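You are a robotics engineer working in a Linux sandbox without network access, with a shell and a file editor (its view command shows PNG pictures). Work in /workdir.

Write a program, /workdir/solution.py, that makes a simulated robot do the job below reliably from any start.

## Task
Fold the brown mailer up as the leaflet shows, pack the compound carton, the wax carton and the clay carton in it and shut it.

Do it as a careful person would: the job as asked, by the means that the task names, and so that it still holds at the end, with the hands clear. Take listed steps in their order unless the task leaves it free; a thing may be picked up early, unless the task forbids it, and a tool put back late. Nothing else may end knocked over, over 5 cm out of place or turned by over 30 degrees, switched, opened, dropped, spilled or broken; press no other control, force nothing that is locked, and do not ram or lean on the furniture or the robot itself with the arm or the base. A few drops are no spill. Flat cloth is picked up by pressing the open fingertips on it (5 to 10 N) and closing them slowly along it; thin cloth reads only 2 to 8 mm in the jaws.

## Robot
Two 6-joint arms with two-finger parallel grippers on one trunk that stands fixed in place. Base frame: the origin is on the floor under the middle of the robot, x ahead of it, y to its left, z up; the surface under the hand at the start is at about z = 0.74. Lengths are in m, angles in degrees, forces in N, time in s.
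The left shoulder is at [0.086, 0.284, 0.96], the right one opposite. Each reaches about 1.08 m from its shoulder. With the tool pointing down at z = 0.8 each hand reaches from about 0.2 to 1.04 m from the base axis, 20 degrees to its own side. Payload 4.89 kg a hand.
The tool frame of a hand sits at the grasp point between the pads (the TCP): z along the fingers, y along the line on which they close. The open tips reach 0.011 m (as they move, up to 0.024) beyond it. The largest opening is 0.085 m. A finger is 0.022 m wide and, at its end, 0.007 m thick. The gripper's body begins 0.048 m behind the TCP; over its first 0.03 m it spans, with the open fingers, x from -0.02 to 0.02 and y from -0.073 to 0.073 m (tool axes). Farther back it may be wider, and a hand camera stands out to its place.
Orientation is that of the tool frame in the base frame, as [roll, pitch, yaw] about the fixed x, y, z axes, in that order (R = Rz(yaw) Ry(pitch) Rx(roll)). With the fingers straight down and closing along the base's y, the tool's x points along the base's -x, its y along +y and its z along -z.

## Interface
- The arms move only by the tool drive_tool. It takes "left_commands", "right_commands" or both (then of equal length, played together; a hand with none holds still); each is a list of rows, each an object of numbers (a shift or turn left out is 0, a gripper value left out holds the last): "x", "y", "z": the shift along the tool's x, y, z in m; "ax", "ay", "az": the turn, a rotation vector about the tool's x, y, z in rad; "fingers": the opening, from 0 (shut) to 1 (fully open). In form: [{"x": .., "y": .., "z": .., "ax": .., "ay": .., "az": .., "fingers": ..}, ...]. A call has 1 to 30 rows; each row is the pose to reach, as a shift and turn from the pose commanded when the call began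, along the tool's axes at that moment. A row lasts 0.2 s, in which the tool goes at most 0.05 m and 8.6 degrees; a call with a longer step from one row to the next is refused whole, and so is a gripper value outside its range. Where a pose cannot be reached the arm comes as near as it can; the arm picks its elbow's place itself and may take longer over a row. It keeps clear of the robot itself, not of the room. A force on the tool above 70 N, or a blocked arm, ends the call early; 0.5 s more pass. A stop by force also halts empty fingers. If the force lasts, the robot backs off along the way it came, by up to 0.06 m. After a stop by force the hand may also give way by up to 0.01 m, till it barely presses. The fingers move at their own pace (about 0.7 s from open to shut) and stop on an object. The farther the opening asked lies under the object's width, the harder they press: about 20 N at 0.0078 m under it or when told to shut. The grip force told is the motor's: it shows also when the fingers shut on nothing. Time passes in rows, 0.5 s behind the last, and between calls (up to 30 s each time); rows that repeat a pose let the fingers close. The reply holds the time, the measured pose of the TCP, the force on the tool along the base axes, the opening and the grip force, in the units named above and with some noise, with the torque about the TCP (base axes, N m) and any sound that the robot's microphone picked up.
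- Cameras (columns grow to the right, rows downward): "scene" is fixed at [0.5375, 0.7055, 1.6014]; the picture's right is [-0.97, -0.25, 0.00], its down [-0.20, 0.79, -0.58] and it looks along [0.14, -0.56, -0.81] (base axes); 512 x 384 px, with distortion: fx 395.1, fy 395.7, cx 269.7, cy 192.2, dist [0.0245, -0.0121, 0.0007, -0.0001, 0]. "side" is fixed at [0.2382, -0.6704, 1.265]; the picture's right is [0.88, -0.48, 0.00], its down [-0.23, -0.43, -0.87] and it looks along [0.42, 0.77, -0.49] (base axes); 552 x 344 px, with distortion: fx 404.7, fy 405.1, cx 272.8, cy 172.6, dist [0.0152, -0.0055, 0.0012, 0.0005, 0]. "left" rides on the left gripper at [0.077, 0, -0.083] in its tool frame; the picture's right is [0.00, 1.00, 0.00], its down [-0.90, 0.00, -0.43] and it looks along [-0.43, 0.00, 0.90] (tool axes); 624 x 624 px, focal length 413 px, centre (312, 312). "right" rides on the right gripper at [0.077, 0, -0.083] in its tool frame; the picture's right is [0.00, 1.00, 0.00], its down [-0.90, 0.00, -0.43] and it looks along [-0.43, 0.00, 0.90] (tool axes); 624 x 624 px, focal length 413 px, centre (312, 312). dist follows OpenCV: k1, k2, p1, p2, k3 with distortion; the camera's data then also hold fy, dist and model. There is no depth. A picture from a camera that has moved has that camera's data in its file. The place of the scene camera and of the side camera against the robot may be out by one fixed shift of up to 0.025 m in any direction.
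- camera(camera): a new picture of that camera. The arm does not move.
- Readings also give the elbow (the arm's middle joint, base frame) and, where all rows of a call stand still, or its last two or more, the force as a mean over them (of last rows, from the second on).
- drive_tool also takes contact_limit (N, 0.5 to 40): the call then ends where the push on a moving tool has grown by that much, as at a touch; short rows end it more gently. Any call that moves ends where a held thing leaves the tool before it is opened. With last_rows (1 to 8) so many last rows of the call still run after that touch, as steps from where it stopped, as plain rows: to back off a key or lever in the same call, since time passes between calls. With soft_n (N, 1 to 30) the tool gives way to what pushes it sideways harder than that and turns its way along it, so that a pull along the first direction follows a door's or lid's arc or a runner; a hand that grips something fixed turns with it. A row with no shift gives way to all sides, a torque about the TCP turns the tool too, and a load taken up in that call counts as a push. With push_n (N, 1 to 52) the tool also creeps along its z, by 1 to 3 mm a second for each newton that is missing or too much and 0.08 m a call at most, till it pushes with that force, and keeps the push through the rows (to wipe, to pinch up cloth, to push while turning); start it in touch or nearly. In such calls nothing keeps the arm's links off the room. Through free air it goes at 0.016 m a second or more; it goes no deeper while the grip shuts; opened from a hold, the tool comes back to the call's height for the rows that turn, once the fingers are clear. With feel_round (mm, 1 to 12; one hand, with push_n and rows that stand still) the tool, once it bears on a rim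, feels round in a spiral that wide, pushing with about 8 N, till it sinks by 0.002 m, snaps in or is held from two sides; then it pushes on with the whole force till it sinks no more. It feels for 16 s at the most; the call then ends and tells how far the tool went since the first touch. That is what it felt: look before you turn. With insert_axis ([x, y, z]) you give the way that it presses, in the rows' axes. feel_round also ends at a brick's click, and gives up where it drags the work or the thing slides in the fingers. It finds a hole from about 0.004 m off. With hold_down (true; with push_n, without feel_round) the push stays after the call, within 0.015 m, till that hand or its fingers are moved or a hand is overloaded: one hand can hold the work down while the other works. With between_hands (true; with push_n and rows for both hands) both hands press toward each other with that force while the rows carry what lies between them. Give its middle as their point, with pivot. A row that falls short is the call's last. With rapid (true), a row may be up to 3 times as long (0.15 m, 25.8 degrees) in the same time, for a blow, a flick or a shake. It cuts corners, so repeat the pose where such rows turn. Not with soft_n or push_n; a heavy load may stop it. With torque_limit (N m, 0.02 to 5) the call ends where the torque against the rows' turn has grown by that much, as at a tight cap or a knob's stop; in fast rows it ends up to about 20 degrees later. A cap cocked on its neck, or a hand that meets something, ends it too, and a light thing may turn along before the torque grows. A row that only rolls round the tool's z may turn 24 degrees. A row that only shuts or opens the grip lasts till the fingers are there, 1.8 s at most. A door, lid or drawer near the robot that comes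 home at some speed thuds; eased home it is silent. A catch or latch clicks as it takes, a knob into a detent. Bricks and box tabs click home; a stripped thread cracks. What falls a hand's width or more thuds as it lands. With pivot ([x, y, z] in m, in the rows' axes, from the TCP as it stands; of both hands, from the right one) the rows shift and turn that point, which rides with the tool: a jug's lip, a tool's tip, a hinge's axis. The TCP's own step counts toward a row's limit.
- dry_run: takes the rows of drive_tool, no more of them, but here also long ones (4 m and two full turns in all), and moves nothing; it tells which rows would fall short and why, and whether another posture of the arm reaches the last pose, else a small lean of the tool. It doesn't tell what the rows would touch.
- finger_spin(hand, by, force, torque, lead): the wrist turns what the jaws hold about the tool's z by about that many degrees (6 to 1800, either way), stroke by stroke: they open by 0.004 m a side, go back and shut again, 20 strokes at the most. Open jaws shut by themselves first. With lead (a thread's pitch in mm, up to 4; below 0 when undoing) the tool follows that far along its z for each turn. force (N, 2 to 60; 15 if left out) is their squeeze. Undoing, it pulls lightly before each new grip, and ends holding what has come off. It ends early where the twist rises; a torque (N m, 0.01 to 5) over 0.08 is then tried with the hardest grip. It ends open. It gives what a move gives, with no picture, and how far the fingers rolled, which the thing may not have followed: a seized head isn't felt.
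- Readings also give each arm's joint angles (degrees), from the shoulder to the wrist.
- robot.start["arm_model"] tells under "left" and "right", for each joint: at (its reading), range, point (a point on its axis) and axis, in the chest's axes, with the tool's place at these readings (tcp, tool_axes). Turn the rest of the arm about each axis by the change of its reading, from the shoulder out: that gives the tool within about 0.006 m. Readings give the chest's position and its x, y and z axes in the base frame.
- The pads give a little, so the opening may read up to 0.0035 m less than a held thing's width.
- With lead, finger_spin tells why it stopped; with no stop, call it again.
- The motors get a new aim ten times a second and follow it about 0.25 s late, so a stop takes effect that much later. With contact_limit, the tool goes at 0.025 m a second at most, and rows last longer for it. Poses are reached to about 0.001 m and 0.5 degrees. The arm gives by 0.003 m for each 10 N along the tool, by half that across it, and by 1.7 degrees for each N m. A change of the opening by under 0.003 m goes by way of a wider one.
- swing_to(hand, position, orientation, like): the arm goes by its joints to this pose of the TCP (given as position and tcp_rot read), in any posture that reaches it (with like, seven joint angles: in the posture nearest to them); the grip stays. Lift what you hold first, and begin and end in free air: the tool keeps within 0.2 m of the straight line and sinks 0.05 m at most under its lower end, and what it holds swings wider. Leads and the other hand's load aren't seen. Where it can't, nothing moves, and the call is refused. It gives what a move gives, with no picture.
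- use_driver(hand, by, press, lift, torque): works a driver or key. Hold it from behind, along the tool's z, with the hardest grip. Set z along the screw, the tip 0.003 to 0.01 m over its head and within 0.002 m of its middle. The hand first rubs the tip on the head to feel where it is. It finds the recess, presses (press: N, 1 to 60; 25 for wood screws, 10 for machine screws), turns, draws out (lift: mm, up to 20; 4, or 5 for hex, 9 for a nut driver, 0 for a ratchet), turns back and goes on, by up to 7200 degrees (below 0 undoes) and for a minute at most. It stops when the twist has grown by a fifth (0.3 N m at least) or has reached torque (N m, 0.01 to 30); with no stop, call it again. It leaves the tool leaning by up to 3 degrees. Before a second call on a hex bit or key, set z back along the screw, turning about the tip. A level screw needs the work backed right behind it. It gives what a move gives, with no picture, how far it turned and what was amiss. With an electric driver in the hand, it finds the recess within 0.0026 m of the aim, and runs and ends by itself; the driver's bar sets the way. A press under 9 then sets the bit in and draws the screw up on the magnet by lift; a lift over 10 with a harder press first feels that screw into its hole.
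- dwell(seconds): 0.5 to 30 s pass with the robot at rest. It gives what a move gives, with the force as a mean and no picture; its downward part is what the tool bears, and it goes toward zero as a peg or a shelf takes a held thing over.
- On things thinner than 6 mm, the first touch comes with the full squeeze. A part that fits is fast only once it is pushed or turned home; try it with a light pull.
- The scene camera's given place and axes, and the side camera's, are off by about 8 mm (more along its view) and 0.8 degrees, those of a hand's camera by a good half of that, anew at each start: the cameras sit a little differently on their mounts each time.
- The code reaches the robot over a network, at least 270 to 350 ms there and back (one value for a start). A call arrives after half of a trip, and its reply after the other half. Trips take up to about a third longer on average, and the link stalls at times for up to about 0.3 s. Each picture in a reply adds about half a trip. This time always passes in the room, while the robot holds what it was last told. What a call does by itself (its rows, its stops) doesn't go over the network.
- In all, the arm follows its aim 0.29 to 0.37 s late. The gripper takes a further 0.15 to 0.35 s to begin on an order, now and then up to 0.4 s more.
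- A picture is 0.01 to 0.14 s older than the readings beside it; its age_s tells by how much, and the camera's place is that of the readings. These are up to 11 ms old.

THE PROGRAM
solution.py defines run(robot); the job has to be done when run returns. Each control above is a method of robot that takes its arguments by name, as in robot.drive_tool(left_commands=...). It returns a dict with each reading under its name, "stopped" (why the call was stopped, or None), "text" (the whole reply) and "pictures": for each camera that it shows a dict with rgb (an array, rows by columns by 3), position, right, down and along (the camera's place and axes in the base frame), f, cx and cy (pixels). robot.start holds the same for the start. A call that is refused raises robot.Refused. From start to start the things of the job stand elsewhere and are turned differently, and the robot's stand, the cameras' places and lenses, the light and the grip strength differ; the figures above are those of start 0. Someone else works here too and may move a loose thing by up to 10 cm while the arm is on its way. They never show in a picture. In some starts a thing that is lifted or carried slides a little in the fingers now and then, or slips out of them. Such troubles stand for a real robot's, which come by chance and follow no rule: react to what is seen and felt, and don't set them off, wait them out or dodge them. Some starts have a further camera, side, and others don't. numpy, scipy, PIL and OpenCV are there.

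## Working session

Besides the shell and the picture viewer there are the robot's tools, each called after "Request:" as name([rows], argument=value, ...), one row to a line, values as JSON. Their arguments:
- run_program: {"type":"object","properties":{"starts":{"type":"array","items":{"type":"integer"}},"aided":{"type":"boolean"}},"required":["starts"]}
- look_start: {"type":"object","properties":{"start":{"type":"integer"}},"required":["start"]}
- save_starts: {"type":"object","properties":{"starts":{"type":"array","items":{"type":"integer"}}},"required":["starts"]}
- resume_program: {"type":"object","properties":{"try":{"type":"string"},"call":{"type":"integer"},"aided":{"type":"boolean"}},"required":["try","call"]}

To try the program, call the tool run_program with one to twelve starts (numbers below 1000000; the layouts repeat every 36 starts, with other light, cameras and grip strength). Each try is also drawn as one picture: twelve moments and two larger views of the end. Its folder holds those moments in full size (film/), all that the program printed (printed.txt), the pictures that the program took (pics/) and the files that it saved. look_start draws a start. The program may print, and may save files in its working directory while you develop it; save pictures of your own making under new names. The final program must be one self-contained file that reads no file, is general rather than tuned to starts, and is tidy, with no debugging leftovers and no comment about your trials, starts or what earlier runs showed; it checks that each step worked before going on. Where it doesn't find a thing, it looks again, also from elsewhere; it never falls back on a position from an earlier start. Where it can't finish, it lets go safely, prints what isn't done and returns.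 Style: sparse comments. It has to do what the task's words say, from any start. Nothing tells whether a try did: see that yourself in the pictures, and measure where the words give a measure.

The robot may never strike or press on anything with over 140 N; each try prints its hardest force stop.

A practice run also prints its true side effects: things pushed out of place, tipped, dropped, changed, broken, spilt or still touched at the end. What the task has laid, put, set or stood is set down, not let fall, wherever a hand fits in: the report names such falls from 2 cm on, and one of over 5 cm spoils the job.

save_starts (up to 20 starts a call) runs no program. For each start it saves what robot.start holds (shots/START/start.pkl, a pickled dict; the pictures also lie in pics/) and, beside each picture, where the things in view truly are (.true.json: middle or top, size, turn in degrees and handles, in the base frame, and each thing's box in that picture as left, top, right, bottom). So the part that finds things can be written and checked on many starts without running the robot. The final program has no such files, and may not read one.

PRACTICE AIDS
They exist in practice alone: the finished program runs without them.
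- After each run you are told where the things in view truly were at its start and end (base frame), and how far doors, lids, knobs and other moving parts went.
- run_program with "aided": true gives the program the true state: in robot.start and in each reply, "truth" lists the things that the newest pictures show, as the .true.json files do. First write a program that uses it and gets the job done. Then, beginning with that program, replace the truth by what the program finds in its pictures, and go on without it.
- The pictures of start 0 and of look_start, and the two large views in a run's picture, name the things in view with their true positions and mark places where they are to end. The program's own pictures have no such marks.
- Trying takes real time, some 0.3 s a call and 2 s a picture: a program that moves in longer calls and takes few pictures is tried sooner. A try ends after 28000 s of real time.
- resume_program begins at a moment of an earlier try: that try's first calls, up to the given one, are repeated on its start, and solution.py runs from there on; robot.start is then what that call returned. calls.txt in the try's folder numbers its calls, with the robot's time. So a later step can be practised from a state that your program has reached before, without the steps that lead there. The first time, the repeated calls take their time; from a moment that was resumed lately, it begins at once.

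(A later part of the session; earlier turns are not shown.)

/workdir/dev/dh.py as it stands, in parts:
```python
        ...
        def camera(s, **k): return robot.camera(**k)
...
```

```bash
cd /workdir; cat dev/job.py; cat dev/rk.py; cat dev/s.sh dev/b.sh dev/final.py
```

```text
ROOM = Frame((0, 0), -90, TABLE)
FACING = 150, -120, 270, 0, 10, -28
BERTHS = {'compound': (-32, -64), 'wax': (32, 57), 'clay': (-7, -7)}


def lookout(attempt):
    return 230 + 40 * attempt, 430 + 30 * attempt, 550 - 25 * attempt, 0, 0, -12


class Job(Folder):
    """The order of the work, and the looks that guide and check it."""

    def __init__(self, robot):
        super().__init__(robot)
        self.mounts = {s: np.zeros(6) for s in HAND}
        self.cartons = {}
        self.goal = self.room = self.stance = None

    def view(self, s):
        return View(self.arms.picture(HAND[s]), self.mounts[s])

    def views_from(self, point):
        self.arms.move({s: [ROOM(s, *point)] for s in HAND}, wait=2)
        return [self.view(s) for s in HAND]

    def spot_cartons(self, views, names):
        for name in names:
            found = [f for view in views for f in view.cartons(name)]
            if found:
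                self.cartons[name] = min(found, key=lambda f: f[0])[1]
            else:
                self.cartons.pop(name, None)

    def survey(self):
        """Find the blank, the cartons and the free table, and calibrate the hand cameras on the blank."""
        for attempt in range(4):
            self.mounts = {s: np.zeros(6) for s in HAND}
            out = 25 * attempt
            high = self.views_from(lookout(attempt))
            views = high + self.views_from((160 + out, 600, 330 + out, 90))
            self.arms.move({s: [ROOM(s, 200 + out, 600, 330 + out, 0, 10)] for s in HAND})
            views += self.views_from((150 + out, 600, 330 + out, -90, 25))
            pose, _, share = fit_mailer(views, find_blank(views), reaches=(20, 14, 7, 4, 3), mounts=list(self.mounts.values()))
            self.spot_cartons(views, CARTONS)
            if share > .6 and len(self.cartons) == len(CARTONS):
                break
        else:
            raise Failed('the mailer and the three cartons are not all to be seen')
        edge = table_edge(views)
        self.box, self.goal = Frame(pose, pose[2], TABLE), Frame((np.clip(edge + 160, 545, 645), 0), -90, TABLE)
        known = distance_to(footprint(pose) + sum(patch(place, CARTONS[name]) for name, place in self.cartons.items())) < 30
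        self.room = np.minimum(distance_to(~(bare_table(high) | known) & (GRID[..., 0] > edge + 25)), GRID[..., 0] - edge + 25)
        self.log('survey')

    def find_carton(self, name):
        """Look at a carton from close by; if it is not where it was, search the table. Gives the hand that looked."""
        for attempt in range(6):
            if name in self.cartons:
                place = self.cartons[name]
                s = 1 if place.origin[1] < self.goal.origin[1] else -1
                self.clear_way(s, place)
                for z, y in (190, 5), (190, 65), (300, -20):
                    self.arms.go(s, over(place, z, 0, y), wait=2)
                    self.spot_cartons([self.view(s)], [name])
                    if name in self.cartons:
                        break
                if name in self.cartons:
                    self.log('carton ' + name)
                    if z < 300 and np.linalg.norm(self.cartons[name].origin - place.origin) < 30:
                        return s
                    continue
                self.arms.go(s, self.box(s, *PERCH) if self.angles['back'] else ROOM(s, *lookout(0)))
            self.spot_cartons(self.views_from(lookout(attempt)), [name])
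        raise Failed(f'the {name} carton is not to be seen')

    def clear_way(self, s, place):
        """Bring the hand to a carton's side of the table without passing over the mailer."""
        if not self.angles['back']:
            self.arms.go(-s, ROOM(-s, 330, 520, 300))
        elif self.tip(s)[0] < 270:
            self.go(s, (290, -30, 230))

    def pick(self, name):
        for _ in range(4):
            s = self.find_carton(name)
            if self.grasp(s, self.cartons[name], CARTONS[name]):
                return s
        raise Failed(f'the {name} carton could not be gripped')

    def move_carton(self, s, name, place):
        """Take the gripped carton low over the table to that place."""
        width = CARTONS[name][1]
        if self.carry(s, over(self.cartons[name], 30, width), step=15) and self.carry(s, over(place, 30, width), step=25, wait=1):
            self.cartons[name] = place
        self.put_down(s, name)

    def put_down(self, s, name):
        x, y, z, spin = self.arms.measured(s)[:4]
        self.cartons[name] = Frame((x, y), spin, TABLE)
        if not self.set_down(s, self.cartons[name], CARTONS[name][1]):
            raise Failed(f'the {name} carton could not be set down')
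        self.arms.go(s, over(self.cartons[name], 190, 0))

    def clear_table(self):
        """Set aside the cartons that lie where the blank or the hands will go."""
        for _ in range(8):
            needed = patch(Frame(self.goal.point((0, 10, 0)), self.goal.yaw, TABLE), (720, 240))
            for k in np.linspace(0, 1, 13):
                needed |= footprint(between(self.box, self.goal, k).pose)
            margin = distance_to(needed)
            patches = {name: patch(place, CARTONS[name]) for name, place in self.cartons.items()}
            name = min(patches, key=lambda name: margin[patches[name] > 0].min())
            if margin[patches[name] > 0].min() > 15:
                return
            s, (length, width, _) = self.pick(name), CARTONS[name]
            others = distance_to(sum(p for other, p in patches.items() if other != name))
            reach = 900 - np.linalg.norm(GRID - ARM_BASE[s], axis=2)
            spare = np.minimum.reduce([margin - 30, others - 45, self.room - 70, reach, -s * GRID[..., 1] - 100])
            spare = cv2.erode(spare.astype(np.float32), np.ones((length // 4 | 1, width // 4 | 1)))
            score = np.minimum(spare, 10) - .02 * np.linalg.norm(GRID - self.cartons[name].origin[:2], axis=2)
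            best = np.unravel_index(score.argmax(), score.shape)
            self.log(f'park {name} {GRID[best]} spare {spare[best]:.0f}')
            self.move_carton(s, name, Frame(GRID[best], 0, TABLE))
        raise Failed('there is no room to fold in')

    def square_up(self):
        """Slide the blank, stroke by stroke, till it lies square before the robot with the lid away from it."""
        for _ in range(12):
            self.clear_table()
            off = np.linalg.norm(self.goal.origin - self.box.origin), abs(wrap(self.goal.yaw - self.box.yaw))
            if off[0] < 12 and off[1] < 3:
                return
            self.arms.move({s: [ROOM(s, 170 - s * self.box.origin[1], self.box.origin[0], 200, 0, 12)] for s in HAND})
            self.slide(between(self.box, self.goal, min(1.25, 1 / (off[0] / 150 + off[1] / 45))))
            self.arms.move({s: [ROOM(s, 170 - s * self.box.origin[1], self.box.origin[0] - 30, 330, 0, 10)] for s in HAND}, wait=2)
            if not self.locate([self.view(s) for s in HAND]):
                self.survey()
        raise Failed('the blank would not slide')

    def locate(self, views, bent=()):
        """Bring the mailer's place and its creases' angles up to date. `bent` names creases just worked on."""
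        if self.holder:
            self.follow()
        fits = []
        for effort in range(3):
            pose, angles = search_pose(views, self.box.pose, self.angles) if effort == 2 else self.box.pose, dict(self.angles)
            for name in [*bent, *(wall for wall in ('back', 'front') if effort and self.slack.get(wall, 0) > 4)]:
                angles[name] = search_angle(views, pose, angles, name)
            pose, angles, share = fit_mailer(views, pose, angles, self.slack, (24, 14, 7, 4))
            fits.append((share - .04 * effort, pose, angles))
            if share > .8:
                break
        share, pose, angles = max(fits, key=lambda fit: fit[0])
        if share > .58:
            self.place_box(pose)
            self.angles.update({name: angles[name] for name in bent})
        return share > .58

    def place_box(self, pose):
        if self.holder:
            self.holder[2][:] += pose[:2] - self.box.origin[:2]
        self.box = Frame(pose, pose[2], TABLE)

    def look(self, s, bent=(), first=PERCH):
        views = []
        for point in first, (200, -20, 330, 0, 20), (120, -90, 300, 0, 8, -10):
            self.go(s, point, wait=2)
            views.append(self.view(s))
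            if self.locate(views, bent):
                return
        raise Failed('the mailer is not to be seen')

    def take_hold(self, s, how):
        """Change the holding hand, with a look before and after."""
        for _ in range(3):
            self.let_go()
            self.look(-s)
            aimed = self.box.origin.copy()
            if how(s):
                self.look(-s)
                if np.linalg.norm(self.box.origin - aimed) < 12:
                    self.stance = s, how
                    return
            else:
                self.arms.go(s, self.arms.moved(s, [0, 0, 100]))
                self.go(s, PERCH)
        raise Failed('the mailer could not be held')

    def bend(self, s, hold, how, wanted, first=PERCH):
        """While the other hand holds the mailer, work creases till they stay at about the wanted angles."""
        for attempt in range(5):
            if attempt or self.stance != (-s, hold):
                self.take_hold(-s, hold)
            try:
                how()
                self.expect(wanted)
            except Missed:
                self.arms.go(s, self.arms.moved(s, [0, 0, 100]))
                self.expect({name: self.angles[name] for name in wanted})
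            self.look(s, list(wanted), first)
            if all(self.angles[name] > .65 * angle for name, angle in wanted.items()):
                return
        raise Failed(' and '.join(wanted) + ' would not stay bent')

    def lay_out(self):
        self.survey()
        self.square_up()
        self.both({s: [PERCH] for s in HAND})

    def fold(self):
        self.bend(1, self.hold_far, self.front_wall, {'front': 82})
        self.bend(1, self.hold_wide, self.lift_lid, {'back': 14})
        self.bend(1, self.hold_wide, self.back_wall, {'back': 78})
        for s in 1, -1:
            self.bend(s, self.hold_base, lambda: self.ears(s), {HAND[s] + ' front ear': 80, HAND[s] + ' back ear': 80})
        for s in -1, 1:
            self.bend(s, self.hold_base, lambda: self.side_flap(s), {HAND[s] + ' outer': 45, HAND[s] + ' inner': 33})
        self.let_go()
        self.look(1)
        self.hold_ears(-1)
        for s in 1, -1:
            self.look(s)
            self.side_wall(s)
        self.let_go()

    def find_inside(self, s, name):
        """The carton's x, y and turn in the mailer, or None."""
        for y in 0, -30, 25:
            self.go(s, (0, y - 10, 210, 0, 0, -6), wait=2)
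            found = self.view(s).cartons(name, TABLE + 3)
            if found:
                self.cartons[name] = place = found[0][1]
                x, y, _ = self.box.local(place.origin)
                self.log(f'inside {name} {x:.0f} {y:.0f} {wrap(place.yaw - self.box.yaw - 90, 180):.0f}')
                return (x, y, wrap(place.yaw - self.box.yaw - 90, 180)) if abs(x) < 100 and abs(y) < 70 else None

    def bring(self, name, berth):
        """Fetch a carton from the table and stand it in the mailer. Gives the hand, and whether it got there."""
        width = CARTONS[name][1]
        s = self.pick(name)
        self.look(-s)
        outside = [self.box(s, x, -10, z, 0, 0, -6, width) for x, z in ((290, 30), (215, 30), (215, 108))]
        lifted = self.carry(s, over(self.cartons[name], 30, width), step=15)
        if lifted and self.carry(s, *outside, over(berth(), 103, width), step=25, wait=2):
            if self.set_down(s, berth(), width):
                self.arms.go(s, over(berth(), 130, width + 7))
                return s, True
            self.carry(s, over(berth(), 103, width), *outside[::-1], step=25)
        if self.arms.gap(s) > width - 8:
            self.put_down(s, name)
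        self.arms.go(s, self.arms.moved(s, [0, 0, TABLE + 200 - self.arms.aim[s][2]]))
        return s, False

    def straighten(self, s, name, berth):
        """Grip a carton again inside the mailer and stand it in its berth."""
        place, width = self.cartons[name], CARTONS[name][1]
        if not self.grasp(s, place, CARTONS[name]):
            return False
        arrived = self.carry(s, over(place, 12, width), over(berth, 12, width), step=6)
        return self.set_down(s, berth if arrived else place, width) and arrived

    def stow(self, name, first, last):
        """The hand fits in only near the middle: set the carton down at x = first and push it on to x = last."""
        def berth():
            return Frame(self.box.point((first, 3, 0)), self.box.yaw + 90, TABLE + 3)
        (length, width, _), inside = CARTONS[name], None
        for _ in range(6):
            if inside:
                placed = self.straighten(s, name, berth())
            else:
                s, placed = self.bring(name, berth)
            if self.tip(s)[0] > 130:
                self.go(s, (230, -30, 210))
            inside = self.find_inside(s, name)
            if inside:
                x, y, turn = inside
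                if abs(x) > 45 or placed and abs(x - first) < 10 and abs(y - 3) < 63 - length / 2 and abs(turn) < 12:
                    if abs(x) <= 45 and first != last:
                        self.push_aside(s, x, last, width)
                    return self.go(s, PERCH)
        raise Failed(f'the {name} carton does not lie in its place')

    def pack(self):
        self.look(1)
        for name, berth in BERTHS.items():
            self.stow(name, *berth)

    def close(self):
        for s in HAND:
            self.bend(s, self.hold_wall, lambda: self.wing(s), {HAND[s] + ' wing': 88}, FACING)
            self.go(s, PERCH)
        self.bend(-1, self.hold_wall, lambda: self.tuck(-1), {'tuck': 46}, FACING)
        self.go(-1, PERCH)
        self.let_go()
        self.look(1)
        for _ in range(3):
            self.shut(-1)
            self.expect({'lid': 90, 'tuck': 90}, 3)
            self.look(1, ['lid', 'tuck'])
            if self.angles['lid'] > 75 and any(self.press_lid(-1) for _ in range(2)):
                self.look(1, ['lid'])
                if self.angles['lid'] > 80:
                    return
        raise Failed('the lid does not stay shut')

    def give_up(self):
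        for s in HAND:
            name = min(CARTONS, key=lambda name: abs(CARTONS[name][1] - self.arms.gap(s)))
            if self.arms.asked[s] <= 0 and self.arms.gap(s) > 25:
                self.put_down(s, name)
        self.let_go()
        for s in HAND:
            self.arms.go(s, self.arms.moved(s, [0, 0, max(0, TABLE + 200 - self.arms.aim[s][2])]), contact_limit=15)


def run(robot):
    job = Job(robot)
    steps = [('laying the blank out', job.lay_out), ('folding', job.fold), ('packing', job.pack), ('shutting', job.close)]
    try:
        while steps:
            steps[0][1]()
            steps.pop(0)
    except (Failed, robot.Refused) as why:
        print(f"Not done: {', '.join(name for name, _ in steps)} ({why}).")
        try:
            job.give_up()
        except (Failed, robot.Refused) as why:
            print(f'The hands are not clear: {why}.')
import pickle,sys
sys.argv=['x']
src=open('sim.py').read()
exec(src[:src.index('class Refused')])
exec(open('core.py').read())
S=pickle.load(open('/workdir/shots/18/start.pkl','rb'))
def elbow(box,s,pts):
    A=Arm(S['arm_model'][HAND[s]]); A.rng[3,1]=np.radians(178); out=[]
    a=box(s,170,-50,250,0,15)
    for p in pts:
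        b=box(s,*p)
        for k in np.linspace(0,1,12):
            t,R=tcp_of(a+(b-a)*k); A.ik(t/1000,R,30)
        a=b; out.append(np.degrees(A.q[[3,4,5]]).round().astype(int).tolist())
    return out
if __name__=='__main__':
  for xc in 533,545,557:
    box=Frame((xc,0),-90,740)
    for l0,l45,pre in (-24,-6,(180,-122,35)),(-15,-6,(180,-122,35)),(-12,-4,(175,-112,35)),(-8,-3,(175,-112,35)):
        def at(end,a):
            ly=np.interp(a,(0,45,90,155),(l0,l45,0,4))
            return 105 + 45 * cos(a) + 8 * sin(a), end * (73 - 45 * sin(a) + 8 * cos(a)), 30, -90, 59, ly
        print(xc,l0,elbow(box,1,[(235,-20,160,-30,35),(225,-110,90,-90,59,-10),(*pre,-90,59,l0),at(-1,-30),at(-1,-15),at(-1,0),at(-1,30)]))
#!/bin/bash
export OMP_NUM_THREADS=1 OPENBLAS_NUM_THREADS=1 OUT=/tmp/t$$.py; cd /workdir; dev/b.sh $1; python3 dev/sim.py $OUT ${2:-6}; cp $OUT dev/t.py
#!/bin/bash
# b.sh tail [real]: build dev/t.py (or solution.py)
cd /workdir/dev
if [ "$2" = real ]; then cat core.py see.py fold.py job.py aid.py realaid.py $1 > ../solution.py; else cat core.py see.py fold.py job.py aid.py simaid.py $1 > ${OUT:-t.py}; fi
import re
src = ''.join(open(f'/workdir/dev/{f}.py').read() + ('\n' if f != 'job' else '') for f in ('core', 'see', 'fold', 'job'))
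src = src.replace("    def log(self, *a, **k):\n        pass\n\n", '')
src = re.sub(r'(?m)^ *self\.log\(.*\)\n', '', src)
src = re.sub(r'\n{4,}', '\n\n\n', src)
compile(src, 'solution.py', 'exec')
open('/workdir/solution.py', 'w').write(src)
print(len(src.splitlines()), 'lines; longest', max(map(len, src.splitlines())))
```

```bash
cd /workdir; cat dev/see.py; cat dev/realaid.py dev/simaid.py dev/aid.py
```

```text
TABLE = 740
CARTONS = {'compound': (115, 36, 18), 'wax': (75, 50, 17), 'clay': (85, 45, 16)}
DYE = {'compound': (-12, .3), 'wax': (204, .15), 'clay': (115, .22)}
FINGERS = np.array([(0, 624), (0, 560), (165, 450), (215, 455), (235, 370), (270, 345),
                    (355, 345), (390, 370), (410, 455), (460, 450), (624, 560), (624, 624)])


def oblong(x0, x1, y0, y1):
    return [(x0, y0), (x1, y0), (x1, y1), (x0, y1)]


def blank():
    """Each panel of the flat blank: its parent, a point on its crease, the crease's direction and its outline."""
    tuck = [(-92, 278.5), (92, 278.5), (92, 326), (86, 340), (72, 346.5), (-72, 346.5), (-86, 340), (-92, 326)]
    panels = {'base': (None, (0, 0), (1, 0), oblong(-108.2, 108.2, -69, 69)),
              'front': ('base', (0, -69), (-1, 0), oblong(-105, 105, -144, -69)),
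              'back': ('base', (0, 69), (1, 0), oblong(-105, 105, 69, 144)),
              'lid': ('back', (0, 144), (1, 0), oblong(-97, 97, 144, 278.5)),
              'tuck': ('lid', (0, 278.5), (1, 0), tuck)}
    ear = np.array([(105, 72.5), (166, 72.5), (168.5, 75), (168.5, 127), (144, 139), (105, 141.3)])
    wing = [(97, 146), (108, 148), (120, 154), (135, 168), (150, 186), (162, 204), (162, 249), (97, 271)]
    inner = [(190.1, -65.3), (263.8, -62.6), (263.8, 62.6), (190.1, 65.3)]
    for s, side in HAND.items():
        for name, parent, x, outline in (('front ear', 'front', 105, ear * (1, -1)),
                                         ('back ear', 'back', 105, ear),
                                         ('wing', 'lid', 97, wing),
                                         ('outer', 'base', 108.2, oblong(108.2, 183.2, -70.5, 70.5)),
                                         ('top', side + ' outer', 183.2, oblong(183.2, 190.1, -66, 66)),
                                         ('inner', side + ' top', 190.1, inner)):
            panels[f'{side} {name}'] = parent, (s * x, 0), (0, -s), np.multiply(outline, (s, 1))
    return panels


def border(outline):
    """Points along a panel's edge, each on both faces and a little farther along."""
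    points = []
    for a, b in zip(outline, np.roll(outline, -1, 0)):
        length = np.linalg.norm(b - a)
        n = max(1, int(length / 8))
        for k in range(n):
            p = a + (b - a) * (k + .5) / n
            points.append([(*p, 1.5), (*p, -1.5), (*p + (b - a) / length, 1.5)])
    return np.array(points)


PANELS = blank()
OUTLINE = np.concatenate([panel[3] for panel in PANELS.values()])
BORDERS = {name: border(np.array(panel[3], float)) for name, panel in PANELS.items()}


def folded(pose, angles):
    """Turn and shift of each panel, for the mailer at (x, y, yaw) with its creases bent by these angles."""
    placed = {None: (cv2.Rodrigues(np.radians([0., 0, pose[2]]))[0], np.r_[pose[:2], TABLE + 1.5])}
    for name, (parent, point, axis, _) in PANELS.items():
        R, t = placed[parent]
        if angles.get(name):
            Q, p = cv2.Rodrigues(np.radians(angles[name]) * np.r_[axis, 0.])[0], np.r_[point, 0]
            R, t = R @ Q, t + R @ (p - Q @ p)
        placed[name] = R, t
    return placed


def faces(placed):
    return [np.array([(*p, z) for z in (-1.5, 1.5) for p in PANELS[name][3]]) @ placed[name][0].T + placed[name][1] for name in PANELS]


def sample(image, uv):
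    uv = uv.astype(np.float32)
    return cv2.remap(image, uv[..., 0], uv[..., 1], cv2.INTER_LINEAR)


class View:
    """A hand camera's picture. `error` is that camera's shift (mm) and turn (degrees) on its mount."""

    def __init__(self, picture, error):
        self.error = error
        self.place = 1000 * np.array(picture['position'])
        self.axes = Rot.from_matrix([picture[k] for k in ('right', 'down', 'along')]).as_matrix()
        self.f, self.centre = picture['f'], np.array([picture['cx'], picture['cy']]) - .5
        rgb = cv2.GaussianBlur(np.asarray(picture['rgb'], np.float32), (0, 0), .7)
        self.clear = cv2.fillPoly(np.ones(rgb.shape[:2], np.uint8), [FINGERS], 0).astype(np.float32)
        white = np.median(rgb[rgb[..., 2] >= np.percentile(rgb[..., 2], 88)], 0)
        self.tone = np.log(rgb / white + .04).astype(np.float32)
        self.brown = self.tone[..., 0] - self.tone[..., 2]
        green = self.tone[..., 1] - self.tone[..., 2]
        card = (self.brown > .3) & (green > .3 * self.brown) & (green < .9 * self.brown)
        pale = (np.abs(self.brown) < .2) & (self.tone[..., 2] > -1)
        self.votes = self.clear * (self.tone[..., 0] > -2) * (1. * card - pale).astype(np.float32)

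    def project(self, points, error=None):
        error = self.error if error is None else error
        q = ((points - self.place) @ self.axes.T - error[:3]) @ cv2.Rodrigues(np.radians(error[3:]))[0]
        return self.f * q[..., :2] / np.maximum(q[..., 2:], 1) + self.centre

    def ground(self, uv, z):
        ray = np.r_[(uv - self.centre) / self.f, 1] @ self.axes
        return (self.place + ray * (z - self.place[2]) / ray[2])[:2]

    def silhouette(self, placed):
        mask = np.zeros(self.brown.shape, np.uint8)
        for face in faces(placed):
            cv2.fillConvexPoly(mask, cv2.convexHull((self.project(face) * 16).astype(np.int32)), 1, shift=4)
        return mask.astype(np.float32)

    def edges(self, placed, reach):
        """Pair points of the model's silhouette with the nearest step from brown card to paler ground."""
        local = np.concatenate(list(BORDERS.values()))
        panel = np.repeat(np.arange(len(PANELS)), [len(b) for b in BORDERS.values()])
        uv = self.project(np.concatenate([b @ placed[name][0].T + placed[name][1] for name, b in BORDERS.items()]))
        tangent = uv[:, 2] - uv[:, 0]
        normal = tangent[:, ::-1] * (1, -1) / np.linalg.norm(tangent, axis=1, keepdims=True).clip(1e-6)
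        local, panel, uv, normal = np.r_[local, local], np.r_[panel, panel], np.r_[uv, uv], np.r_[normal, -normal]
        every, face = np.arange(len(uv)), np.einsum('ijk,ik->ij', uv[:, :2], normal).argmax(1)
        local, uv = local[every, face], uv[every, face]

        def across(image, offsets):
            return sample(image, uv[:, None] + np.array(offsets)[:, None] * normal[:, None])
        inside = across(self.silhouette(placed), [-5, -3, 2, 4, 7]) > .5
        due = (inside == [1, 1, 0, 0, 0]).all(1) & (across(self.clear, [-reach - 2, reach + 2]) > .9).all(1)
        offsets = np.arange(-reach - 2, reach + 3)
        brown, blue = across(self.brown, offsets), across(self.tone[..., 2].copy(), offsets)
        step = brown[:, :-2] - brown[:, 2:]
        k = (step[:, 1:-1] * (1 - .4 * np.abs(offsets[2:-2]) / reach)).argmax(1) + 1
        a, b, c = (step[every, k + d] for d in (-1, 0, 1))
        shift = offsets[k + 1] + np.clip((c - a) / 2 / (2 * b - a - c).clip(1e-6), -1, 1)
        due &= across(self.tone[..., 2].copy(), [4, 7]).max(1) > -1.6
        due &= np.isin(every, np.unique(np.where(due[:, None], uv // 8, -1), axis=0, return_index=True)[1])
        found = due & (b > .13) & (brown[every, k + 3] < .3) & (blue[every, k + 3] > -1.6)
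        return panel[found], local[found], normal[found], (uv + shift[:, None] * normal)[found], due.sum()

    def cartons(self, name, floor=TABLE):
        """Frames of the blobs that have this carton's colour and outline, the best first."""
        (hue, level), size = DYE[name], CARTONS[name]
        dye, stray = np.moveaxis((self.tone[..., ::2] - self.tone[..., 1:2]) @ turn2(hue), 2, 0)
        dye *= np.abs(stray) < .4 * dye + .015
        near = cv2.dilate((dye > level).astype(np.uint8), np.ones((19, 19))) > 0
        glare = self.tone.min(2) > .16
        mask = cv2.morphologyEx(((near & (dye > level / 2.5) | glare) * self.clear).astype(np.uint8), cv2.MORPH_CLOSE, np.ones((9, 9)))
        ways = np.array([(cos(a), sin(a)) for a in range(0, 360, 10)]).T
        corners = np.array([(x, y, z) for x in (-.5, .5) for y in (-.5, .5) for z in (0, 1)]) * size
        found = []
        for blob in cv2.findContours(mask, cv2.RETR_EXTERNAL, cv2.CHAIN_APPROX_SIMPLE)[0]:
            if cv2.contourArea(blob) < 200 or near[blob[:, 0, 1], blob[:, 0, 0]].mean() < .3:
                continue
            span = (blob[:, 0] @ ways).max(0)

            def misfit(p):
                return (self.project(np.c_[corners[:, :2] @ turn2(p[2]).T + p[:2], corners[:, 2] + floor]) @ ways).max(0) - span
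            middle = self.ground(blob[:, 0].mean(0), floor + size[2])
            fit = min((least_squares(misfit, [*middle, yaw]) for yaw in (0, 60, 120)), key=lambda fit: fit.cost)
            off = np.sqrt(np.mean(fit.fun ** 2)) * np.linalg.norm(self.place - [*fit.x[:2], floor]) / self.f
            if off < 4.5:
                found.append((off, Frame(fit.x, fit.x[2], floor)))
        return sorted(found, key=lambda f: f[0])


def fit_mailer(views, pose, angles=None, loose=None, reaches=(14, 7, 4), mounts=()):
    """Fit the pose, the `loose` angles (name: spread) and the `mounts` (camera errors) to the silhouettes."""
    angles, loose = dict(angles or {}), loose or {}
    prior = np.r_[pose, [angles.get(name, 0) for name in loose], np.zeros(6 * len(mounts))]
    spread = np.r_[40, 40, 10, list(loose.values()), [5, 5, 9, .5, .5, .5] * len(mounts)]
    x, first = prior.copy(), 3 + len(loose)

    def model(x):
        return folded(x[:3], {**angles, **dict(zip(loose, x[3:]))})

    def misfit(x):
        placed = model(x)
        R, t = (np.array([placed[name][k] for name in PANELS]) for k in (0, 1))
        errors = {id(e): x[first + 6 * k:first + 6 * k + 6] for k, e in enumerate(mounts)}
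        off = []
        for view, (panel, local, normal, uv, _) in zip(views, pairs):
            points = np.einsum('nij,nj->ni', R[panel], local) + t[panel]
            off.append(((view.project(points, errors.get(id(view.error))) - uv) * normal).sum(1))
        return np.concatenate(off)

    def softened(x, scale):
        off = misfit(x)
        return np.r_[np.sign(off) * scale * np.sqrt(np.log1p((off / scale) ** 2)), (x - prior) / spread]
    for reach in reaches:
        pairs = [view.edges(model(x), reach) for view in views]
        x = least_squares(softened, x, x_scale=spread, max_nfev=25, args=(reach / 5,)).x
        for k, error in enumerate(mounts):
            error[:] = x[first + 6 * k:first + 6 * k + 6]
    good = (np.abs(misfit(x)) < 2).sum()
    return x[:3], {**angles, **dict(zip(loose, x[3:]))}, good / max(40, sum(p[4] for p in pairs))


def cover(views, pose, angles):
    placed = folded(pose, angles)
    return sum(np.vdot(view.votes, view.silhouette(placed)) for view in views)


def search_pose(views, pose, angles):
    shifts = [(x, y, yaw) for x in range(-125, 126, 25) for y in range(-125, 126, 25) for yaw in range(-36, 37, 12)]
    pose = max((np.add(pose, d) for d in shifts), key=lambda p: cover(views, p, angles))
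    return max((pose + np.divide(d, 3) for d in shifts if max(map(abs, d)) < 26), key=lambda p: cover(views, p, angles))


def search_angle(views, pose, angles, name):
    """The crease's angle that covers the most brown; where the outline can't tell, the expected one."""
    return max(range(0, 111, 5), key=lambda a: cover(views, pose, {**angles, name: a}) - 6 * abs(a - angles[name]))


GRID = np.stack(np.meshgrid(np.arange(152., 1250, 4), np.arange(-750., 750, 4), indexing='ij'), -1)


def cell(xy):
    return np.round((np.asarray(xy) - GRID[0, 0]) / 4).astype(int)


def from_above(view, image):
    """The image laid on the table's grid, and where it was in sight."""
    uv = view.project(np.dstack([GRID, np.full(GRID.shape[:2], TABLE)]))
    return sample(image, uv), sample(view.clear, uv) > .99


def footprint(pose):
    mask = np.zeros(GRID.shape[:2], np.uint8)
    for face in faces(folded(pose, {})):
        cv2.fillConvexPoly(mask, cv2.convexHull(cell(face[:, :2])[:, ::-1].astype(np.int32)), 1)
    return mask


def find_blank(views):
    """Rough pose of the flat blank, wherever it lies."""
    votes = 0
    for view in views:
        brown, seen = from_above(view, view.brown)
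        votes = votes + seen * np.where((brown > .3) & (brown < 1.1), 1, -1)
    votes = np.pad(np.sign(votes).astype(np.float32), 90)
    middle, best = cell((700, 0)), (-np.inf, None)
    for yaw in range(0, 360, 3):
        shape = footprint((*GRID[tuple(middle)], yaw))[middle[0] - 90:middle[0] + 91, middle[1] - 90:middle[1] + 91]
        scores = cv2.matchTemplate(votes, 2. * shape.astype(np.float32) - cv2.dilate(shape, np.ones((9, 9))), cv2.TM_CCORR)
        at = np.unravel_index(scores.argmax(), scores.shape)
        best = max(best, (scores[at], (*GRID[at], yaw)))
    return np.array(best[1])


def table_edge(views):
    """x of the table's near edge: the longest step from dark floor to pale top."""
    steps = 0
    for view in views:
        (blue, seen), (brown, _) = from_above(view, view.tone[..., 2].copy()), from_above(view, view.brown)
        seen &= np.abs(brown) < .3
        steps = steps + (np.clip(blue[2:] - blue[:-2], 0, .3) * seen[2:] * seen[:-2]).sum(1)
    return GRID[1 + steps[:cell((680, 0))[0]].argmax(), 0, 0]


def bare_table(views):
    """Where some view shows nothing but plain, pale table."""
    bare = False
    for view in views:
        contrast = cv2.morphologyEx(view.tone[..., 1], cv2.MORPH_GRADIENT, np.ones((3, 3)))
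        plain = (np.ptp(view.tone, axis=2) < .2) & (view.tone[..., 1] > -1) & (contrast < .09)
        plain, seen = from_above(view, cv2.erode(cv2.medianBlur(plain.astype(np.uint8), 3), np.ones((3, 3))))
        bare = bare | seen & (plain > 0)
    _, labels, stats, _ = cv2.connectedComponentsWithStats((~bare).astype(np.uint8))
    return bare | (stats[labels, cv2.CC_STAT_AREA] < 12)


def patch(frame, size):
    corners = [frame.point((x * size[0], y * size[1], 0))[:2] for x, y in oblong(-.5, .5, -.5, .5)]
    return cv2.fillConvexPoly(np.zeros(GRID.shape[:2], np.uint8), cell(corners)[:, ::-1].astype(np.int32), 1)


def distance_to(mask):
    return 4 * cv2.distanceTransform((mask == 0).astype(np.uint8), cv2.DIST_L2, 5)
import pickle, time
def say(s):
    with open('log.txt', 'a') as f: f.write(s + '\n')
HELP = False
REC, NPIC, SHARE = [], [0], []
def counted(self, s, f=Job.view):
    v = f(self, s); v.n = NPIC[0]; NPIC[0] += 1; v.side = s; return v
Job.view = counted
def noted(*a, f=fit_mailer, **k):
    r = f(*a, **k); SHARE.append(round(float(r[2]), 2)); return r
fit_mailer = noted
def logged_locate(self, views, bent=(), f=Job.locate):
    if self.holder: self.follow()
    rec = dict(n=[v.n for v in views], side=[v.side for v in views], pose=self.box.pose, angles=dict(self.angles), slack=dict(self.slack), bent=list(bent), mounts=self.mounts, time=self.arms.last['time_s'])
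    SHARE.clear(); t0 = time.process_time(); ok = f(self, views, bent)
    if things(self.arms.last).get('brown mailer'):
        t, A = true_frame(self.arms.last), true_angles(self); rec.update(true=t.pose, true_angles=A)
        e = np.r_[t.local(self.box.origin)[:2], wrap(self.box.yaw - t.yaw)]; e0 = np.r_[t.local(np.r_[rec['pose'][:2], 0])[:2], wrap(rec['pose'][2] - t.yaw)]
        wrong = {LONG[n]: (round(self.angles[n]), round(A[n])) for n in A if n in bent or abs(self.angles[n] - A[n]) > 12}
        bad = not ok or np.abs(e[:2]).max() > 3.5 or abs(e[2]) > 1.8
        say(f"{rec['time']:5.0f} LOOK {rec['n']} {SHARE} {time.process_time() - t0:.1f}s prior {e0} err {e} {wrong or ''} {'BAD' * int(bad)}")
        if HELP:
            if bad: self.place_box(t.pose); ok = True
            self.angles.update({n: A[n] for n in A if abs(self.angles[n] - A[n]) > 12})
    else: say(f"{rec['time']:5.0f} LOOK {rec['n']} {SHARE} {self.box.pose} { {LONG[n]: round(self.angles[n]) for n in bent} or ''}")
    REC.append(rec); pickle.dump(REC, open('looks.pkl', 'wb'))
    return ok
Job.locate = logged_locate
def logged_spot(self, views, names, f=Job.spot_cartons):
    f(self, views, names); T = things(self.arms.last); s = ''
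    for n in names:
        c = self.cartons.get(n)
        if c and n + ' carton' in T: t = true_frame(self.arms.last, n + ' carton'); s += f' {n} {c.pose} err {np.r_[c.origin[:2] - t.origin[:2], wrap(c.yaw - t.yaw, 180)]}'
        else: s += f' {n} {c and c.pose}'
    say(f"{self.arms.last['time_s']:5.0f} SPOT {[v.n for v in views]}{s}")
Job.spot_cartons = logged_spot
def logged_move(self, paths, f=Arms.move, **k):
    r = f(self, paths, **k)
    if self.last['stopped'] and 'as much as' not in self.last['stopped'] and not k.get('contact_limit'): say(f"      stop {self.last['stopped'][:90]}")
    if self.last.get('heard'): say(f"      heard {self.last['heard']}")
    return r
Arms.move = logged_move
def sim_locate(self, views, bent=()):
    if self.holder: self.follow()
    self.place_box(true_frame(self.arms.last).pose); self.angles = true_angles(self); return True
class FakeView:
    def __init__(s, j): s.j = j
    def cartons(s, name, floor=TABLE):
        f = true_frame(s.j.arms.last, name + ' carton'); f.origin[2] = floor; return [(0, f)]
def sim_survey(self):
    self.views_from(lookout(0)); v = self.views_from((160, 600, 330, 90)); self.arms.move({s: [ROOM(s, 200, 600, 330, 0, 10)] for s in HAND}); self.views_from((150, 600, 330, -90, 25))
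    import os
    self.box = true_frame(self.arms.last); self.spot_cartons(v, CARTONS); edge = 1000 * float(os.environ.get('EDGE', .42))
    self.goal = Frame((np.clip(edge + 160, 545, 645), 0), -90, TABLE)
    self.room = np.minimum(distance_to((np.abs(GRID[..., 1]) > 560) | (GRID[..., 0] > edge + 560)), GRID[..., 0] - edge + 25); return True
Job.locate, Job.survey, Job.view = sim_locate, sim_survey, lambda self, s: FakeView(self)
def sim_close(self, f=Job.close):
    self.arms.robot.m.opt.noslip_iterations = 5; f(self)
Job.close = sim_close

np.set_printoptions(precision=1, suppress=True, linewidth=200)
SHORT = {'front wall': 'F', 'back wall': 'B', 'lid': 'Lid', 'tuck flap': 'Tk', 'left front ear': 'lfe', 'right front ear': 'rfe', 'left back ear': 'lbe', 'right back ear': 'rbe',
         'left outer wall': 'lO', 'right outer wall': 'rO', 'left wall top': 'lT', 'right wall top': 'rT', 'left inner wall': 'lI', 'right inner wall': 'rI', 'left lid wing': 'lW', 'right lid wing': 'rW'}
def things(r):
    t = r.get('truth') or []
    if isinstance(t, dict): t = t['things']
    return {x['name']: x for x in t}
def true_frame(r, name='brown mailer'):
    m = things(r)[name]; return Frame(np.array(m['centre']) * 1000, m['yaw'], 740)
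SEEN = {}; FINE = False
say = print
def log(self, tag, snap=0, **kw):
    g, B = self.arms, self.box
    r = g.last; T = things(r)
    s = f"{r['time_s']:5.0f} {tag:8s}"
    for h in (-1, 1):
        if self.holder and self.holder[0] == h and tag != 'hold': continue
        s += f" {HAND[h][0]}({' '.join(f'{v:.1f}' if i == 2 else f'{v:.0f}' for i, v in enumerate(B.local(g.tip(h))))}) f({' '.join(f'{v:.1f}' for v in B.unturn(g.force(h)))})" + (f' g{g.gap(h):.1f}' if g.gap(h) > 2 else '') if np.linalg.norm(g.force(h)) > .9 or B.local(g.tip(h))[2] < 150 else ''
    now = {v: round(T['brown mailer ' + k]['now'], 1 if FINE else None) for k, v in SHORT.items() if 'brown mailer ' + k in T}
    s += ' | ' + ' '.join(f'{k}{v}' for k, v in now.items() if SEEN.get(k, 0) != v); SEEN.update(now)
    m = T.get('brown mailer')
    if m and B: s += f" | off {B.local(np.array(m['centre']) * 1000)[:2].round()} {wrap(m['yaw'] - B.yaw):.0f}" + (f" tilt{m['tilt']}" if m['tilt'] else '')
    s += ''.join(f' {k}={v}' for k, v in r.items() if 'sound' in k or 'heard' in k)
    if r['stopped'] and 'as much as' not in r['stopped']: s += ' STOP ' + r['stopped'][:60]
    if type(g.robot).__name__ == 'Sim':
        s += '  T ' + ' '.join(f"{k.replace(' ', '')}={max(v):.0f}" for k, v in g.robot.touched.items() if not k.endswith('base')); g.robot.touched = {}
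        if snap: g.robot.snap(tag, **kw)
    elif snap > 1: g.picture('scene')
    say(s)
Folder.log = log
LONG = {'front': 'F', 'back': 'B', 'lid': 'Lid', 'tuck': 'Tk', **{f'{h} {n}': h[0] + k for h in ('left', 'right') for n, k in (('front ear', 'fe'), ('back ear', 'be'), ('outer', 'O'), ('top', 'T'), ('inner', 'I'), ('wing', 'W'))}}
def is_sim(j): return type(j.arms.robot).__name__ == 'Sim'
def true_angles(j):
    T = things(j.arms.last); now = dict(SEEN); now.update({v: T['brown mailer ' + k]['now'] for k, v in SHORT.items() if 'brown mailer ' + k in T})
    return {n: now.get(k, 0) for n, k in LONG.items()}
def guarded(f):
    def g(robot):
        try: f(robot)
        except Exception as e:
            import traceback; print('EXC', repr(e)[:300], [(t.name, t.lineno) for t in traceback.extract_tb(e.__traceback__)][2:])
    return g
run = guarded(run)
```

```bash
cd /workdir; ls runs | tail -40; for k in 54 36 47; do echo == $k; grep -nE " (l40|fence|l55|l70|l73|l91|shut|pressed|seated|tuck|wing|ear|e90|e160) " runs/028_start$k/log.txt | cut -c1-200 | tail -32; done
```

```text
028_start54
028_start55
028_start59
028_start61
028_start62
028_start63
028_start69
028_start71
029_start61
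030_start110
030_start111
030_start112
030_start114
030_start115
030_start116
030_start117
030_start120
030_start121
030_start123
030_start124
030_start128
031_start111
031_start114
031_start117
031_start123
031_start124
031_start128
032_start114
033_start147
033_start150
033_start151
033_start152
033_start153
033_start156
033_start157
033_start159
033_start160
033_start164
033_start165
033_start166
== 54
13:   83 pressed  l(-124 33 3.7) f(0.0 -4.5 13.6) r(125 19 3.7) f(-0.1 1.8 9.7) |  | off [ 1. -0.] 1
51:  291 e90      r(114 27 30.3) f(0.7 0.5 0.1) | B92 rbe89 | off [ 0. -1.] 0
52:  294 e160     r(66 50 30.0) f(0.4 -0.4 0.6) | B70 rbe152 | off [ 0. -1.] 0
53:  297 ear      r(200 19 50.5) f(-0.6 0.4 -0.4) | rbe83 | off [ 0. -1.] 0
54:  302 e90      r(113 -27 29.4) f(0.9 -0.2 -0.1) | F92 rfe90 | off [ 1. -1.] 0
55:  305 e160     r(67 -48 29.5) f(0.6 0.5 0.4) | F75 rfe154 | off [ 1. -1.] 0
56:  307 ear      r(199 -23 50.7) f(0.6 0.4 -0.4) | F74 rfe82 | off [ 1. -1.] 0
61:  348 e90      l(-112 26 30.7) f(-0.4 0.5 0.7) | B91 lbe87 | off [2. 1.] 0
62:  352 e160     l(-66 51 29.3) f(-0.8 -0.5 0.6) | B69 lbe151 | off [2. 1.] 0
63:  354 ear      l(-200 20 49.4) f(-0.3 0.1 1.1) | lbe82 | off [2. 1.] 0
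64:  360 e90      l(-115 -28 30.7) f(-0.6 -0.4 -0.0) | F90 lfe85 | off [2. 1.] 0
65:  362 e160     l(-65 -48 29.5) f(-0.5 0.4 0.4) | F75 lfe153 | off [2. 1.] 0
66:  365 ear      l(-199 -22 49.2) f(-0.0 -0.5 0.0) | F74 lfe81 | off [2. 1.] 0
101:  560 seated   |  | off [ 0. -0.] 0 tilt1
110:  612 seated   |  | off [-0. -2.] 0
137:  790 wing     r(230 -19 199.6) f(-0.9 -0.2 0.8) g52.0 | B91 Lid-1 rW92 | off [ 2. -1.] 0
144:  839 wing     | Lid-1 lW88 | off [ 1. -1.] 1
148:  860 tuck     l(-11 7 265.3) f(1.3 0.2 0.8) g60.5 | B89 Lid1 Tk47 rT93 | off [ 1. -1.] -0
151:  892 l40      l(1 -14 166.7) f(-1.8 -0.8 3.2) g71.8 r(199 -20 139.5) f(-0.4 -0.1 0.2) | B91 Lid37 Tk79 lT92 | off [ 1. -1.] -0
152:  897 fence    l(1 -14 166.7) f(-0.0 -1.2 2.9) g71.8 r(-2 82 56.2) f(0.5 0.5 -0.5) | rI87 | off [ 1. -1.] -0
153:  900 l55      l(1 -24 134.4) f(1.0 -3.2 3.8) g47.4 r(-2 82 56.3) f(0.3 1.8 0.1) | Lid50 Tk110 | off [2. 4.] -0
154:  904 l70      l(0 -40 101.9) f(0.4 -0.3 2.4) g51.4 r(-2 82 56.1) f(-0.0 0.4 0.1) | F89 Lid66 Tk104 lW89 | off [2. 4.] -0
155:  907 l73      l(1 -58 118.5) f(-0.5 0.1 2.5) g70.6 r(-2 82 56.2) f(-0.4 0.4 0.2) | F87 Lid69 Tk102 | off [1. 1.] -0
156:  910 l91      l(0 -63 82.6) f(0.1 0.9 4.1) g70.8 r(-2 82 56.1) f(-0.2 -0.1 -0.0) | Lid91 Tk89 | off [1. 1.] -0
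157:  917 shut     l(-1 -64 139.5) f(0.1 0.1 0.1) g70.1 | lI87 | off [1. 1.] -0
159:  926 pressed  l(1 -53 74.4) f(-1.2 -1.5 6.5) |  | off [ 2. -1.] -0
== 36
13:   80 pressed  l(-25 -97 3.9) f(1.5 0.5 10.0) r(26 147 3.7) f(2.4 1.2 10.1) |  | off [ 0. -1.] 0
16:   99 pressed  l(-61 -84 3.9) f(-2.2 3.4 10.4) r(58 135 3.8) f(0.2 -1.8 9.8) |  | off [-0. -0.] 0
19:  120 pressed  l(-88 -63 4.3) f(0.9 0.8 10.7) r(88 115 4.0) f(3.7 2.3 10.4) |  | off [-0. -1.] 0
22:  142 pressed  l(-104 -44 4.3) f(3.3 -3.7 12.1) r(105 96 3.9) f(5.4 4.1 11.7) |  | off [-0. -0.] 0
25:  164 pressed  l(-116 -22 3.6) f(1.6 -4.8 11.9) r(116 72 4.0) f(2.6 -1.8 11.0) |  | off [ 0. -0.] 0
28:  185 pressed  l(-123 10 3.8) f(6.1 -0.8 12.1) r(124 40 3.7) f(2.0 -2.4 11.2) |  | off [-0.  0.] -0
31:  205 pressed  l(-125 21 3.7) f(-1.7 -4.8 12.6) r(124 28 3.8) f(0.1 -4.2 12.3) |  | off [-0.  0.] 0
69:  403 e90      r(113 25 30.0) f(0.9 0.3 0.7) | B91 rbe89 | off [-0. -1.] 0
70:  406 e160     r(67 50 30.3) f(0.7 -0.5 0.3) | B70 rbe151 | off [-0. -1.] 0
71:  408 ear      r(197 21 50.3) f(-0.3 -0.1 -0.3) | rbe80 | off [-0. -1.] 0
72:  413 e90      r(115 -29 28.6) f(0.7 -0.6 -0.2) | F91 rfe86 | off [ 0. -1.] 0
73:  416 e160     r(67 -49 31.1) f(0.8 0.5 0.1) | F73 rfe152 | off [ 0. -1.] 0
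74:  418 ear      r(199 -20 47.9) f(0.7 -0.9 0.3) | F72 rfe81 | off [ 0. -1.] 0
79:  457 e90      l(-112 27 31.2) f(-0.8 0.8 0.4) | B91 rfe80 lbe88 lI0 | off [ 1. -0.] 0
80:  460 e160     l(-64 47 29.6) f(-0.4 -0.4 0.5) | B72 lbe150 | off [ 1. -0.] 0
81:  462 ear      l(-197 21 49.2) f(1.1 0.1 1.2) | B71 lbe79 | off [ 1. -0.] 0
82:  467 e90      l(-114 -27 30.1) f(-0.8 -0.1 0.3) | F92 lfe86 | off [1. 1.] 0
83:  470 e160     l(-65 -48 30.3) f(-0.6 0.6 0.2) | F74 lfe152 | off [2. 1.] 0
84:  472 ear      l(-199 -22 51.1) f(0.6 0.3 0.2) | F73 lfe80 | off [2. 1.] 0
120:  647 seated   | rT94 rI86 | off [-1.  0.] 0
130:  682 seated   |  | off [0. 0.] 0
157:  853 wing     r(230 -19 200.8) f(0.9 0.1 0.9) g52.3 | Lid-1 rW89 | off [ 1. -1.] -0
164:  899 wing     | Lid-1 lW91 | off [-1. -2.] 0
168:  919 tuck     | B90 Lid1 Tk47 | off [-0. -1.] 0
171:  950 l40      l(-0 -14 164.9) f(-0.3 -0.8 2.6) g70.3 r(199 -21 140.3) f(0.4 -0.3 -0.5) | B91 Lid38 Tk79 | off [ 0. -1.] -0
172:  955 fence    l(-1 -14 164.8) f(0.8 -2.1 3.0) g70.3 r(-1 82 55.1) f(1.2 0.2 -0.1) | Lid39 Tk78 | off [ 0. -0.] -0
173:  958 l55      l(-1 -23 132.6) f(0.6 -4.2 3.5) g46.6 r(-1 83 55.4) f(0.1 2.0 1.1) | Lid52 Tk113 | off [0. 4.] -0
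174:  961 l70      l(0 -38 101.3) f(0.2 -0.4 2.4) g50.9 r(-1 82 55.1) f(0.1 1.2 0.3) | Lid66 Tk106 | off [0. 4.] -0
175:  964 l73      l(0 -57 116.0) f(-0.8 -0.3 1.4) g69.7 r(-1 82 55.0) f(-0.2 0.1 -0.1) | Lid70 Tk104 | off [0. 1.] -0
176:  968 l91      l(0 -62 81.8) f(-0.5 1.6 6.7) g70.6 r(-1 82 55.0) f(0.2 0.1 -0.1) | F89 Lid91 Tk89 | off [0. 1.] -0
177:  973 shut     l(0 -64 139.3) f(-0.5 -0.3 0.5) g69.9 |  | off [0. 1.] -0
179:  982 pressed  l(-0 -51 74.2) f(-1.0 -1.3 6.7) |  | off [ 0. -1.] 0
== 47
18:  103 pressed  l(-31 147 4.1) f(-4.7 3.8 12.9) r(32 -97 3.9) f(-1.2 -2.3 10.7) |  | off [ 0. -0.] 1
21:  123 pressed  l(-65 132 4.0) f(-6.6 0.8 12.8) r(66 -84 3.9) f(1.7 -5.3 9.7) |  | off [ 1. -1.] -0
24:  144 pressed  l(-87 114 3.9) f(-2.1 0.5 11.5) r(89 -62 4.4) f(-0.4 6.3 10.5) |  | off [ 1. -2.] 0
27:  167 pressed  l(-109 85 4.0) f(0.4 -2.1 12.2) r(108 -37 4.1) f(-4.0 -2.5 10.5) | lbe0 | off [ 1. -1.] 0
30:  188 pressed  l(-123 52 4.0) f(-5.6 -2.7 13.8) r(125 -1 4.1) f(4.3 -2.3 9.7) |  | off [ 1. -0.] -0
33:  209 pressed  l(-125 32 3.5) f(1.1 0.2 11.6) r(126 18 3.6) f(2.6 -2.3 12.2) |  | off [ 1. -0.] 0
71:  405 e90      r(112 30 30.5) f(1.2 0.0 0.6) | B91 rbe91 | off [ 0. -0.] 0
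72:  407 e160     r(66 50 29.6) f(0.6 -0.3 0.4) | B70 rbe152 | off [ 0. -0.] 0
73:  409 ear      r(200 21 51.6) f(-0.2 0.9 0.0) | rbe80 | off [ 0. -0.] 0
74:  415 e90      r(112 -30 28.5) f(1.0 -0.5 -0.2) | F92 rfe92 | off [ 1. -0.] 0
75:  417 e160     r(67 -48 31.0) f(0.3 0.5 0.5) | F72 rfe152 | off [ 1. -0.] 0
76:  419 ear      r(199 -19 49.1) f(0.1 -0.4 0.7) | rfe80 | off [ 1. -0.] 0
81:  458 e90      l(-113 28 29.7) f(-0.8 0.1 0.2) | B90 lbe87 lI0 | off [ 2. -0.] 0
82:  460 e160     l(-66 49 29.6) f(-0.5 -0.4 0.6) | B70 lbe150 | off [ 2. -0.] 0
83:  463 ear      l(-201 20 51.3) f(-0.2 0.0 0.3) | lbe79 | off [ 2. -0.] 0
84:  468 e90      l(-113 -28 28.4) f(-0.7 -0.4 -0.5) | F91 lfe86 | off [ 2. -0.] 0
85:  470 e160     l(-65 -48 29.6) f(-0.5 0.7 0.4) | F74 lfe152 | off [ 2. -0.] 0
86:  473 ear      l(-203 -21 50.4) f(-0.1 0.2 0.5) | F73 lfe80 | off [ 2. -0.] 0
122:  642 seated   |  | off [-1.  1.] 0
132:  680 seated   |  | off [ 0. -1.] 0
164:  863 wing     r(230 -21 199.0) f(0.7 -0.9 0.8) g52.4 | B91 Lid-1 rW89 | off [ 2. -1.] 0
171:  912 wing     l(-229 -21 199.1) f(-1.4 0.2 0.2) g51.6 | Lid-1 lW92 | off [ 2. -2.] 0
175:  933 tuck     | B88 Lid1 Tk47 | off [ 1. -1.] 0
178:  963 l40      l(1 -13 166.1) f(-0.0 -0.4 3.5) g71.7 r(200 -20 140.5) f(0.1 -0.3 0.1) | B91 Lid36 Tk82 lT92 rT92 rI87 | off [ 1. -1.] 0
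179:  968 fence    l(1 -13 165.9) f(0.2 -0.9 2.9) g71.7 r(-1 82 55.7) f(0.3 -0.1 0.3) |  | off [ 1. -1.] 0
180:  971 l55      l(1 -23 133.9) f(-1.2 -2.5 3.2) g46.6 r(-0 83 55.8) f(0.6 1.9 0.7) | Lid48 Tk112 | off [2. 3.] 0
181:  974 l70      l(1 -38 101.4) f(-0.6 -1.1 1.9) g50.3 r(-0 83 55.7) f(0.1 1.8 0.1) | Lid66 Tk107 | off [2. 3.] 0
182:  977 l73      l(1 -58 116.8) f(-1.2 0.3 2.3) g70.8 r(-1 82 55.6) f(-0.3 0.1 -0.2) | F86 Lid70 Tk101 | off [2. 0.] 0
183:  981 l91      l(0 -62 83.1) f(-0.2 0.2 3.8) g70.8 r(-1 82 55.6) f(-0.0 -0.4 0.0) | Lid91 Tk89 | off [2. 0.] 0
184:  986 shut     l(1 -61 142.2) f(0.0 0.2 0.1) g70.6 | lI88 | off [2. 0.] 0
186:  996 pressed  l(0 -51 74.4) f(-1.3 -1.5 6.5) | rI88 | off [ 1. -1.] 0
```

```bash
cd /workdir; ls runs/033_start166 runs/033_start153; sed -n 135,160p runs/033_start166/calls.txt; cat runs/033_start166/printed.txt
```

```text
runs/033_start153:
calls.txt
film
film.png
pics
printed.txt
solution.py

runs/033_start166:
calls.txt
film
film.png
pics
printed.txt
solution.py
135 301.8 s camera
136 306.7 s drive_tool
137 310.8 s drive_tool
138 312.6 s drive_tool
139 315.6 s drive_tool
140 317.9 s drive_tool
141 318.3 s camera
142 320.6 s drive_tool
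143 326.3 s drive_tool
144 328.9 s drive_tool
145 331.2 s drive_tool
146 334.5 s drive_tool
147 337.2 s drive_tool
148 339.6 s drive_tool
149 342.1 s drive_tool
150 344.5 s drive_tool
151 344.9 s camera
152 349.5 s drive_tool
153 351.0 s drive_tool
154 352.9 s drive_tool
155 354.8 s drive_tool
156 357.1 s drive_tool
157 359.7 s drive_tool
158 361.4 s drive_tool
159 363.0 s drive_tool
160 366.5 s drive_tool
Not done: folding, packing, shutting (left outer and left inner would not stay bent).
```

```bash
cd /workdir
mkdir -p dev/old/c9; cp dev/core.py dev/see.py dev/fold.py dev/job.py dev/old/c9/
cat > solution.py <<'E'
def run(robot):
    s = robot.start
    print(s['stopped'])
    for k in ('left_position', 'left_tcp_rot', 'left_wrist_force', 'right_position', 'right_wrist_force', 'left_joint angles'):
        print(k, s.get(k))
    robot.camera(camera='scene')
    r = robot.camera(camera='right')
    t = r.get('truth') or []
    t = t['things'] if isinstance(t, dict) else t
    print([(x['name'][13:], round(x['now'])) for x in t if 'now' in x and 'mailer' in x['name']])
    print([(x['centre'], x['yaw']) for x in t if x['name'] == 'brown mailer'])
E
```

```text
(no output)
```

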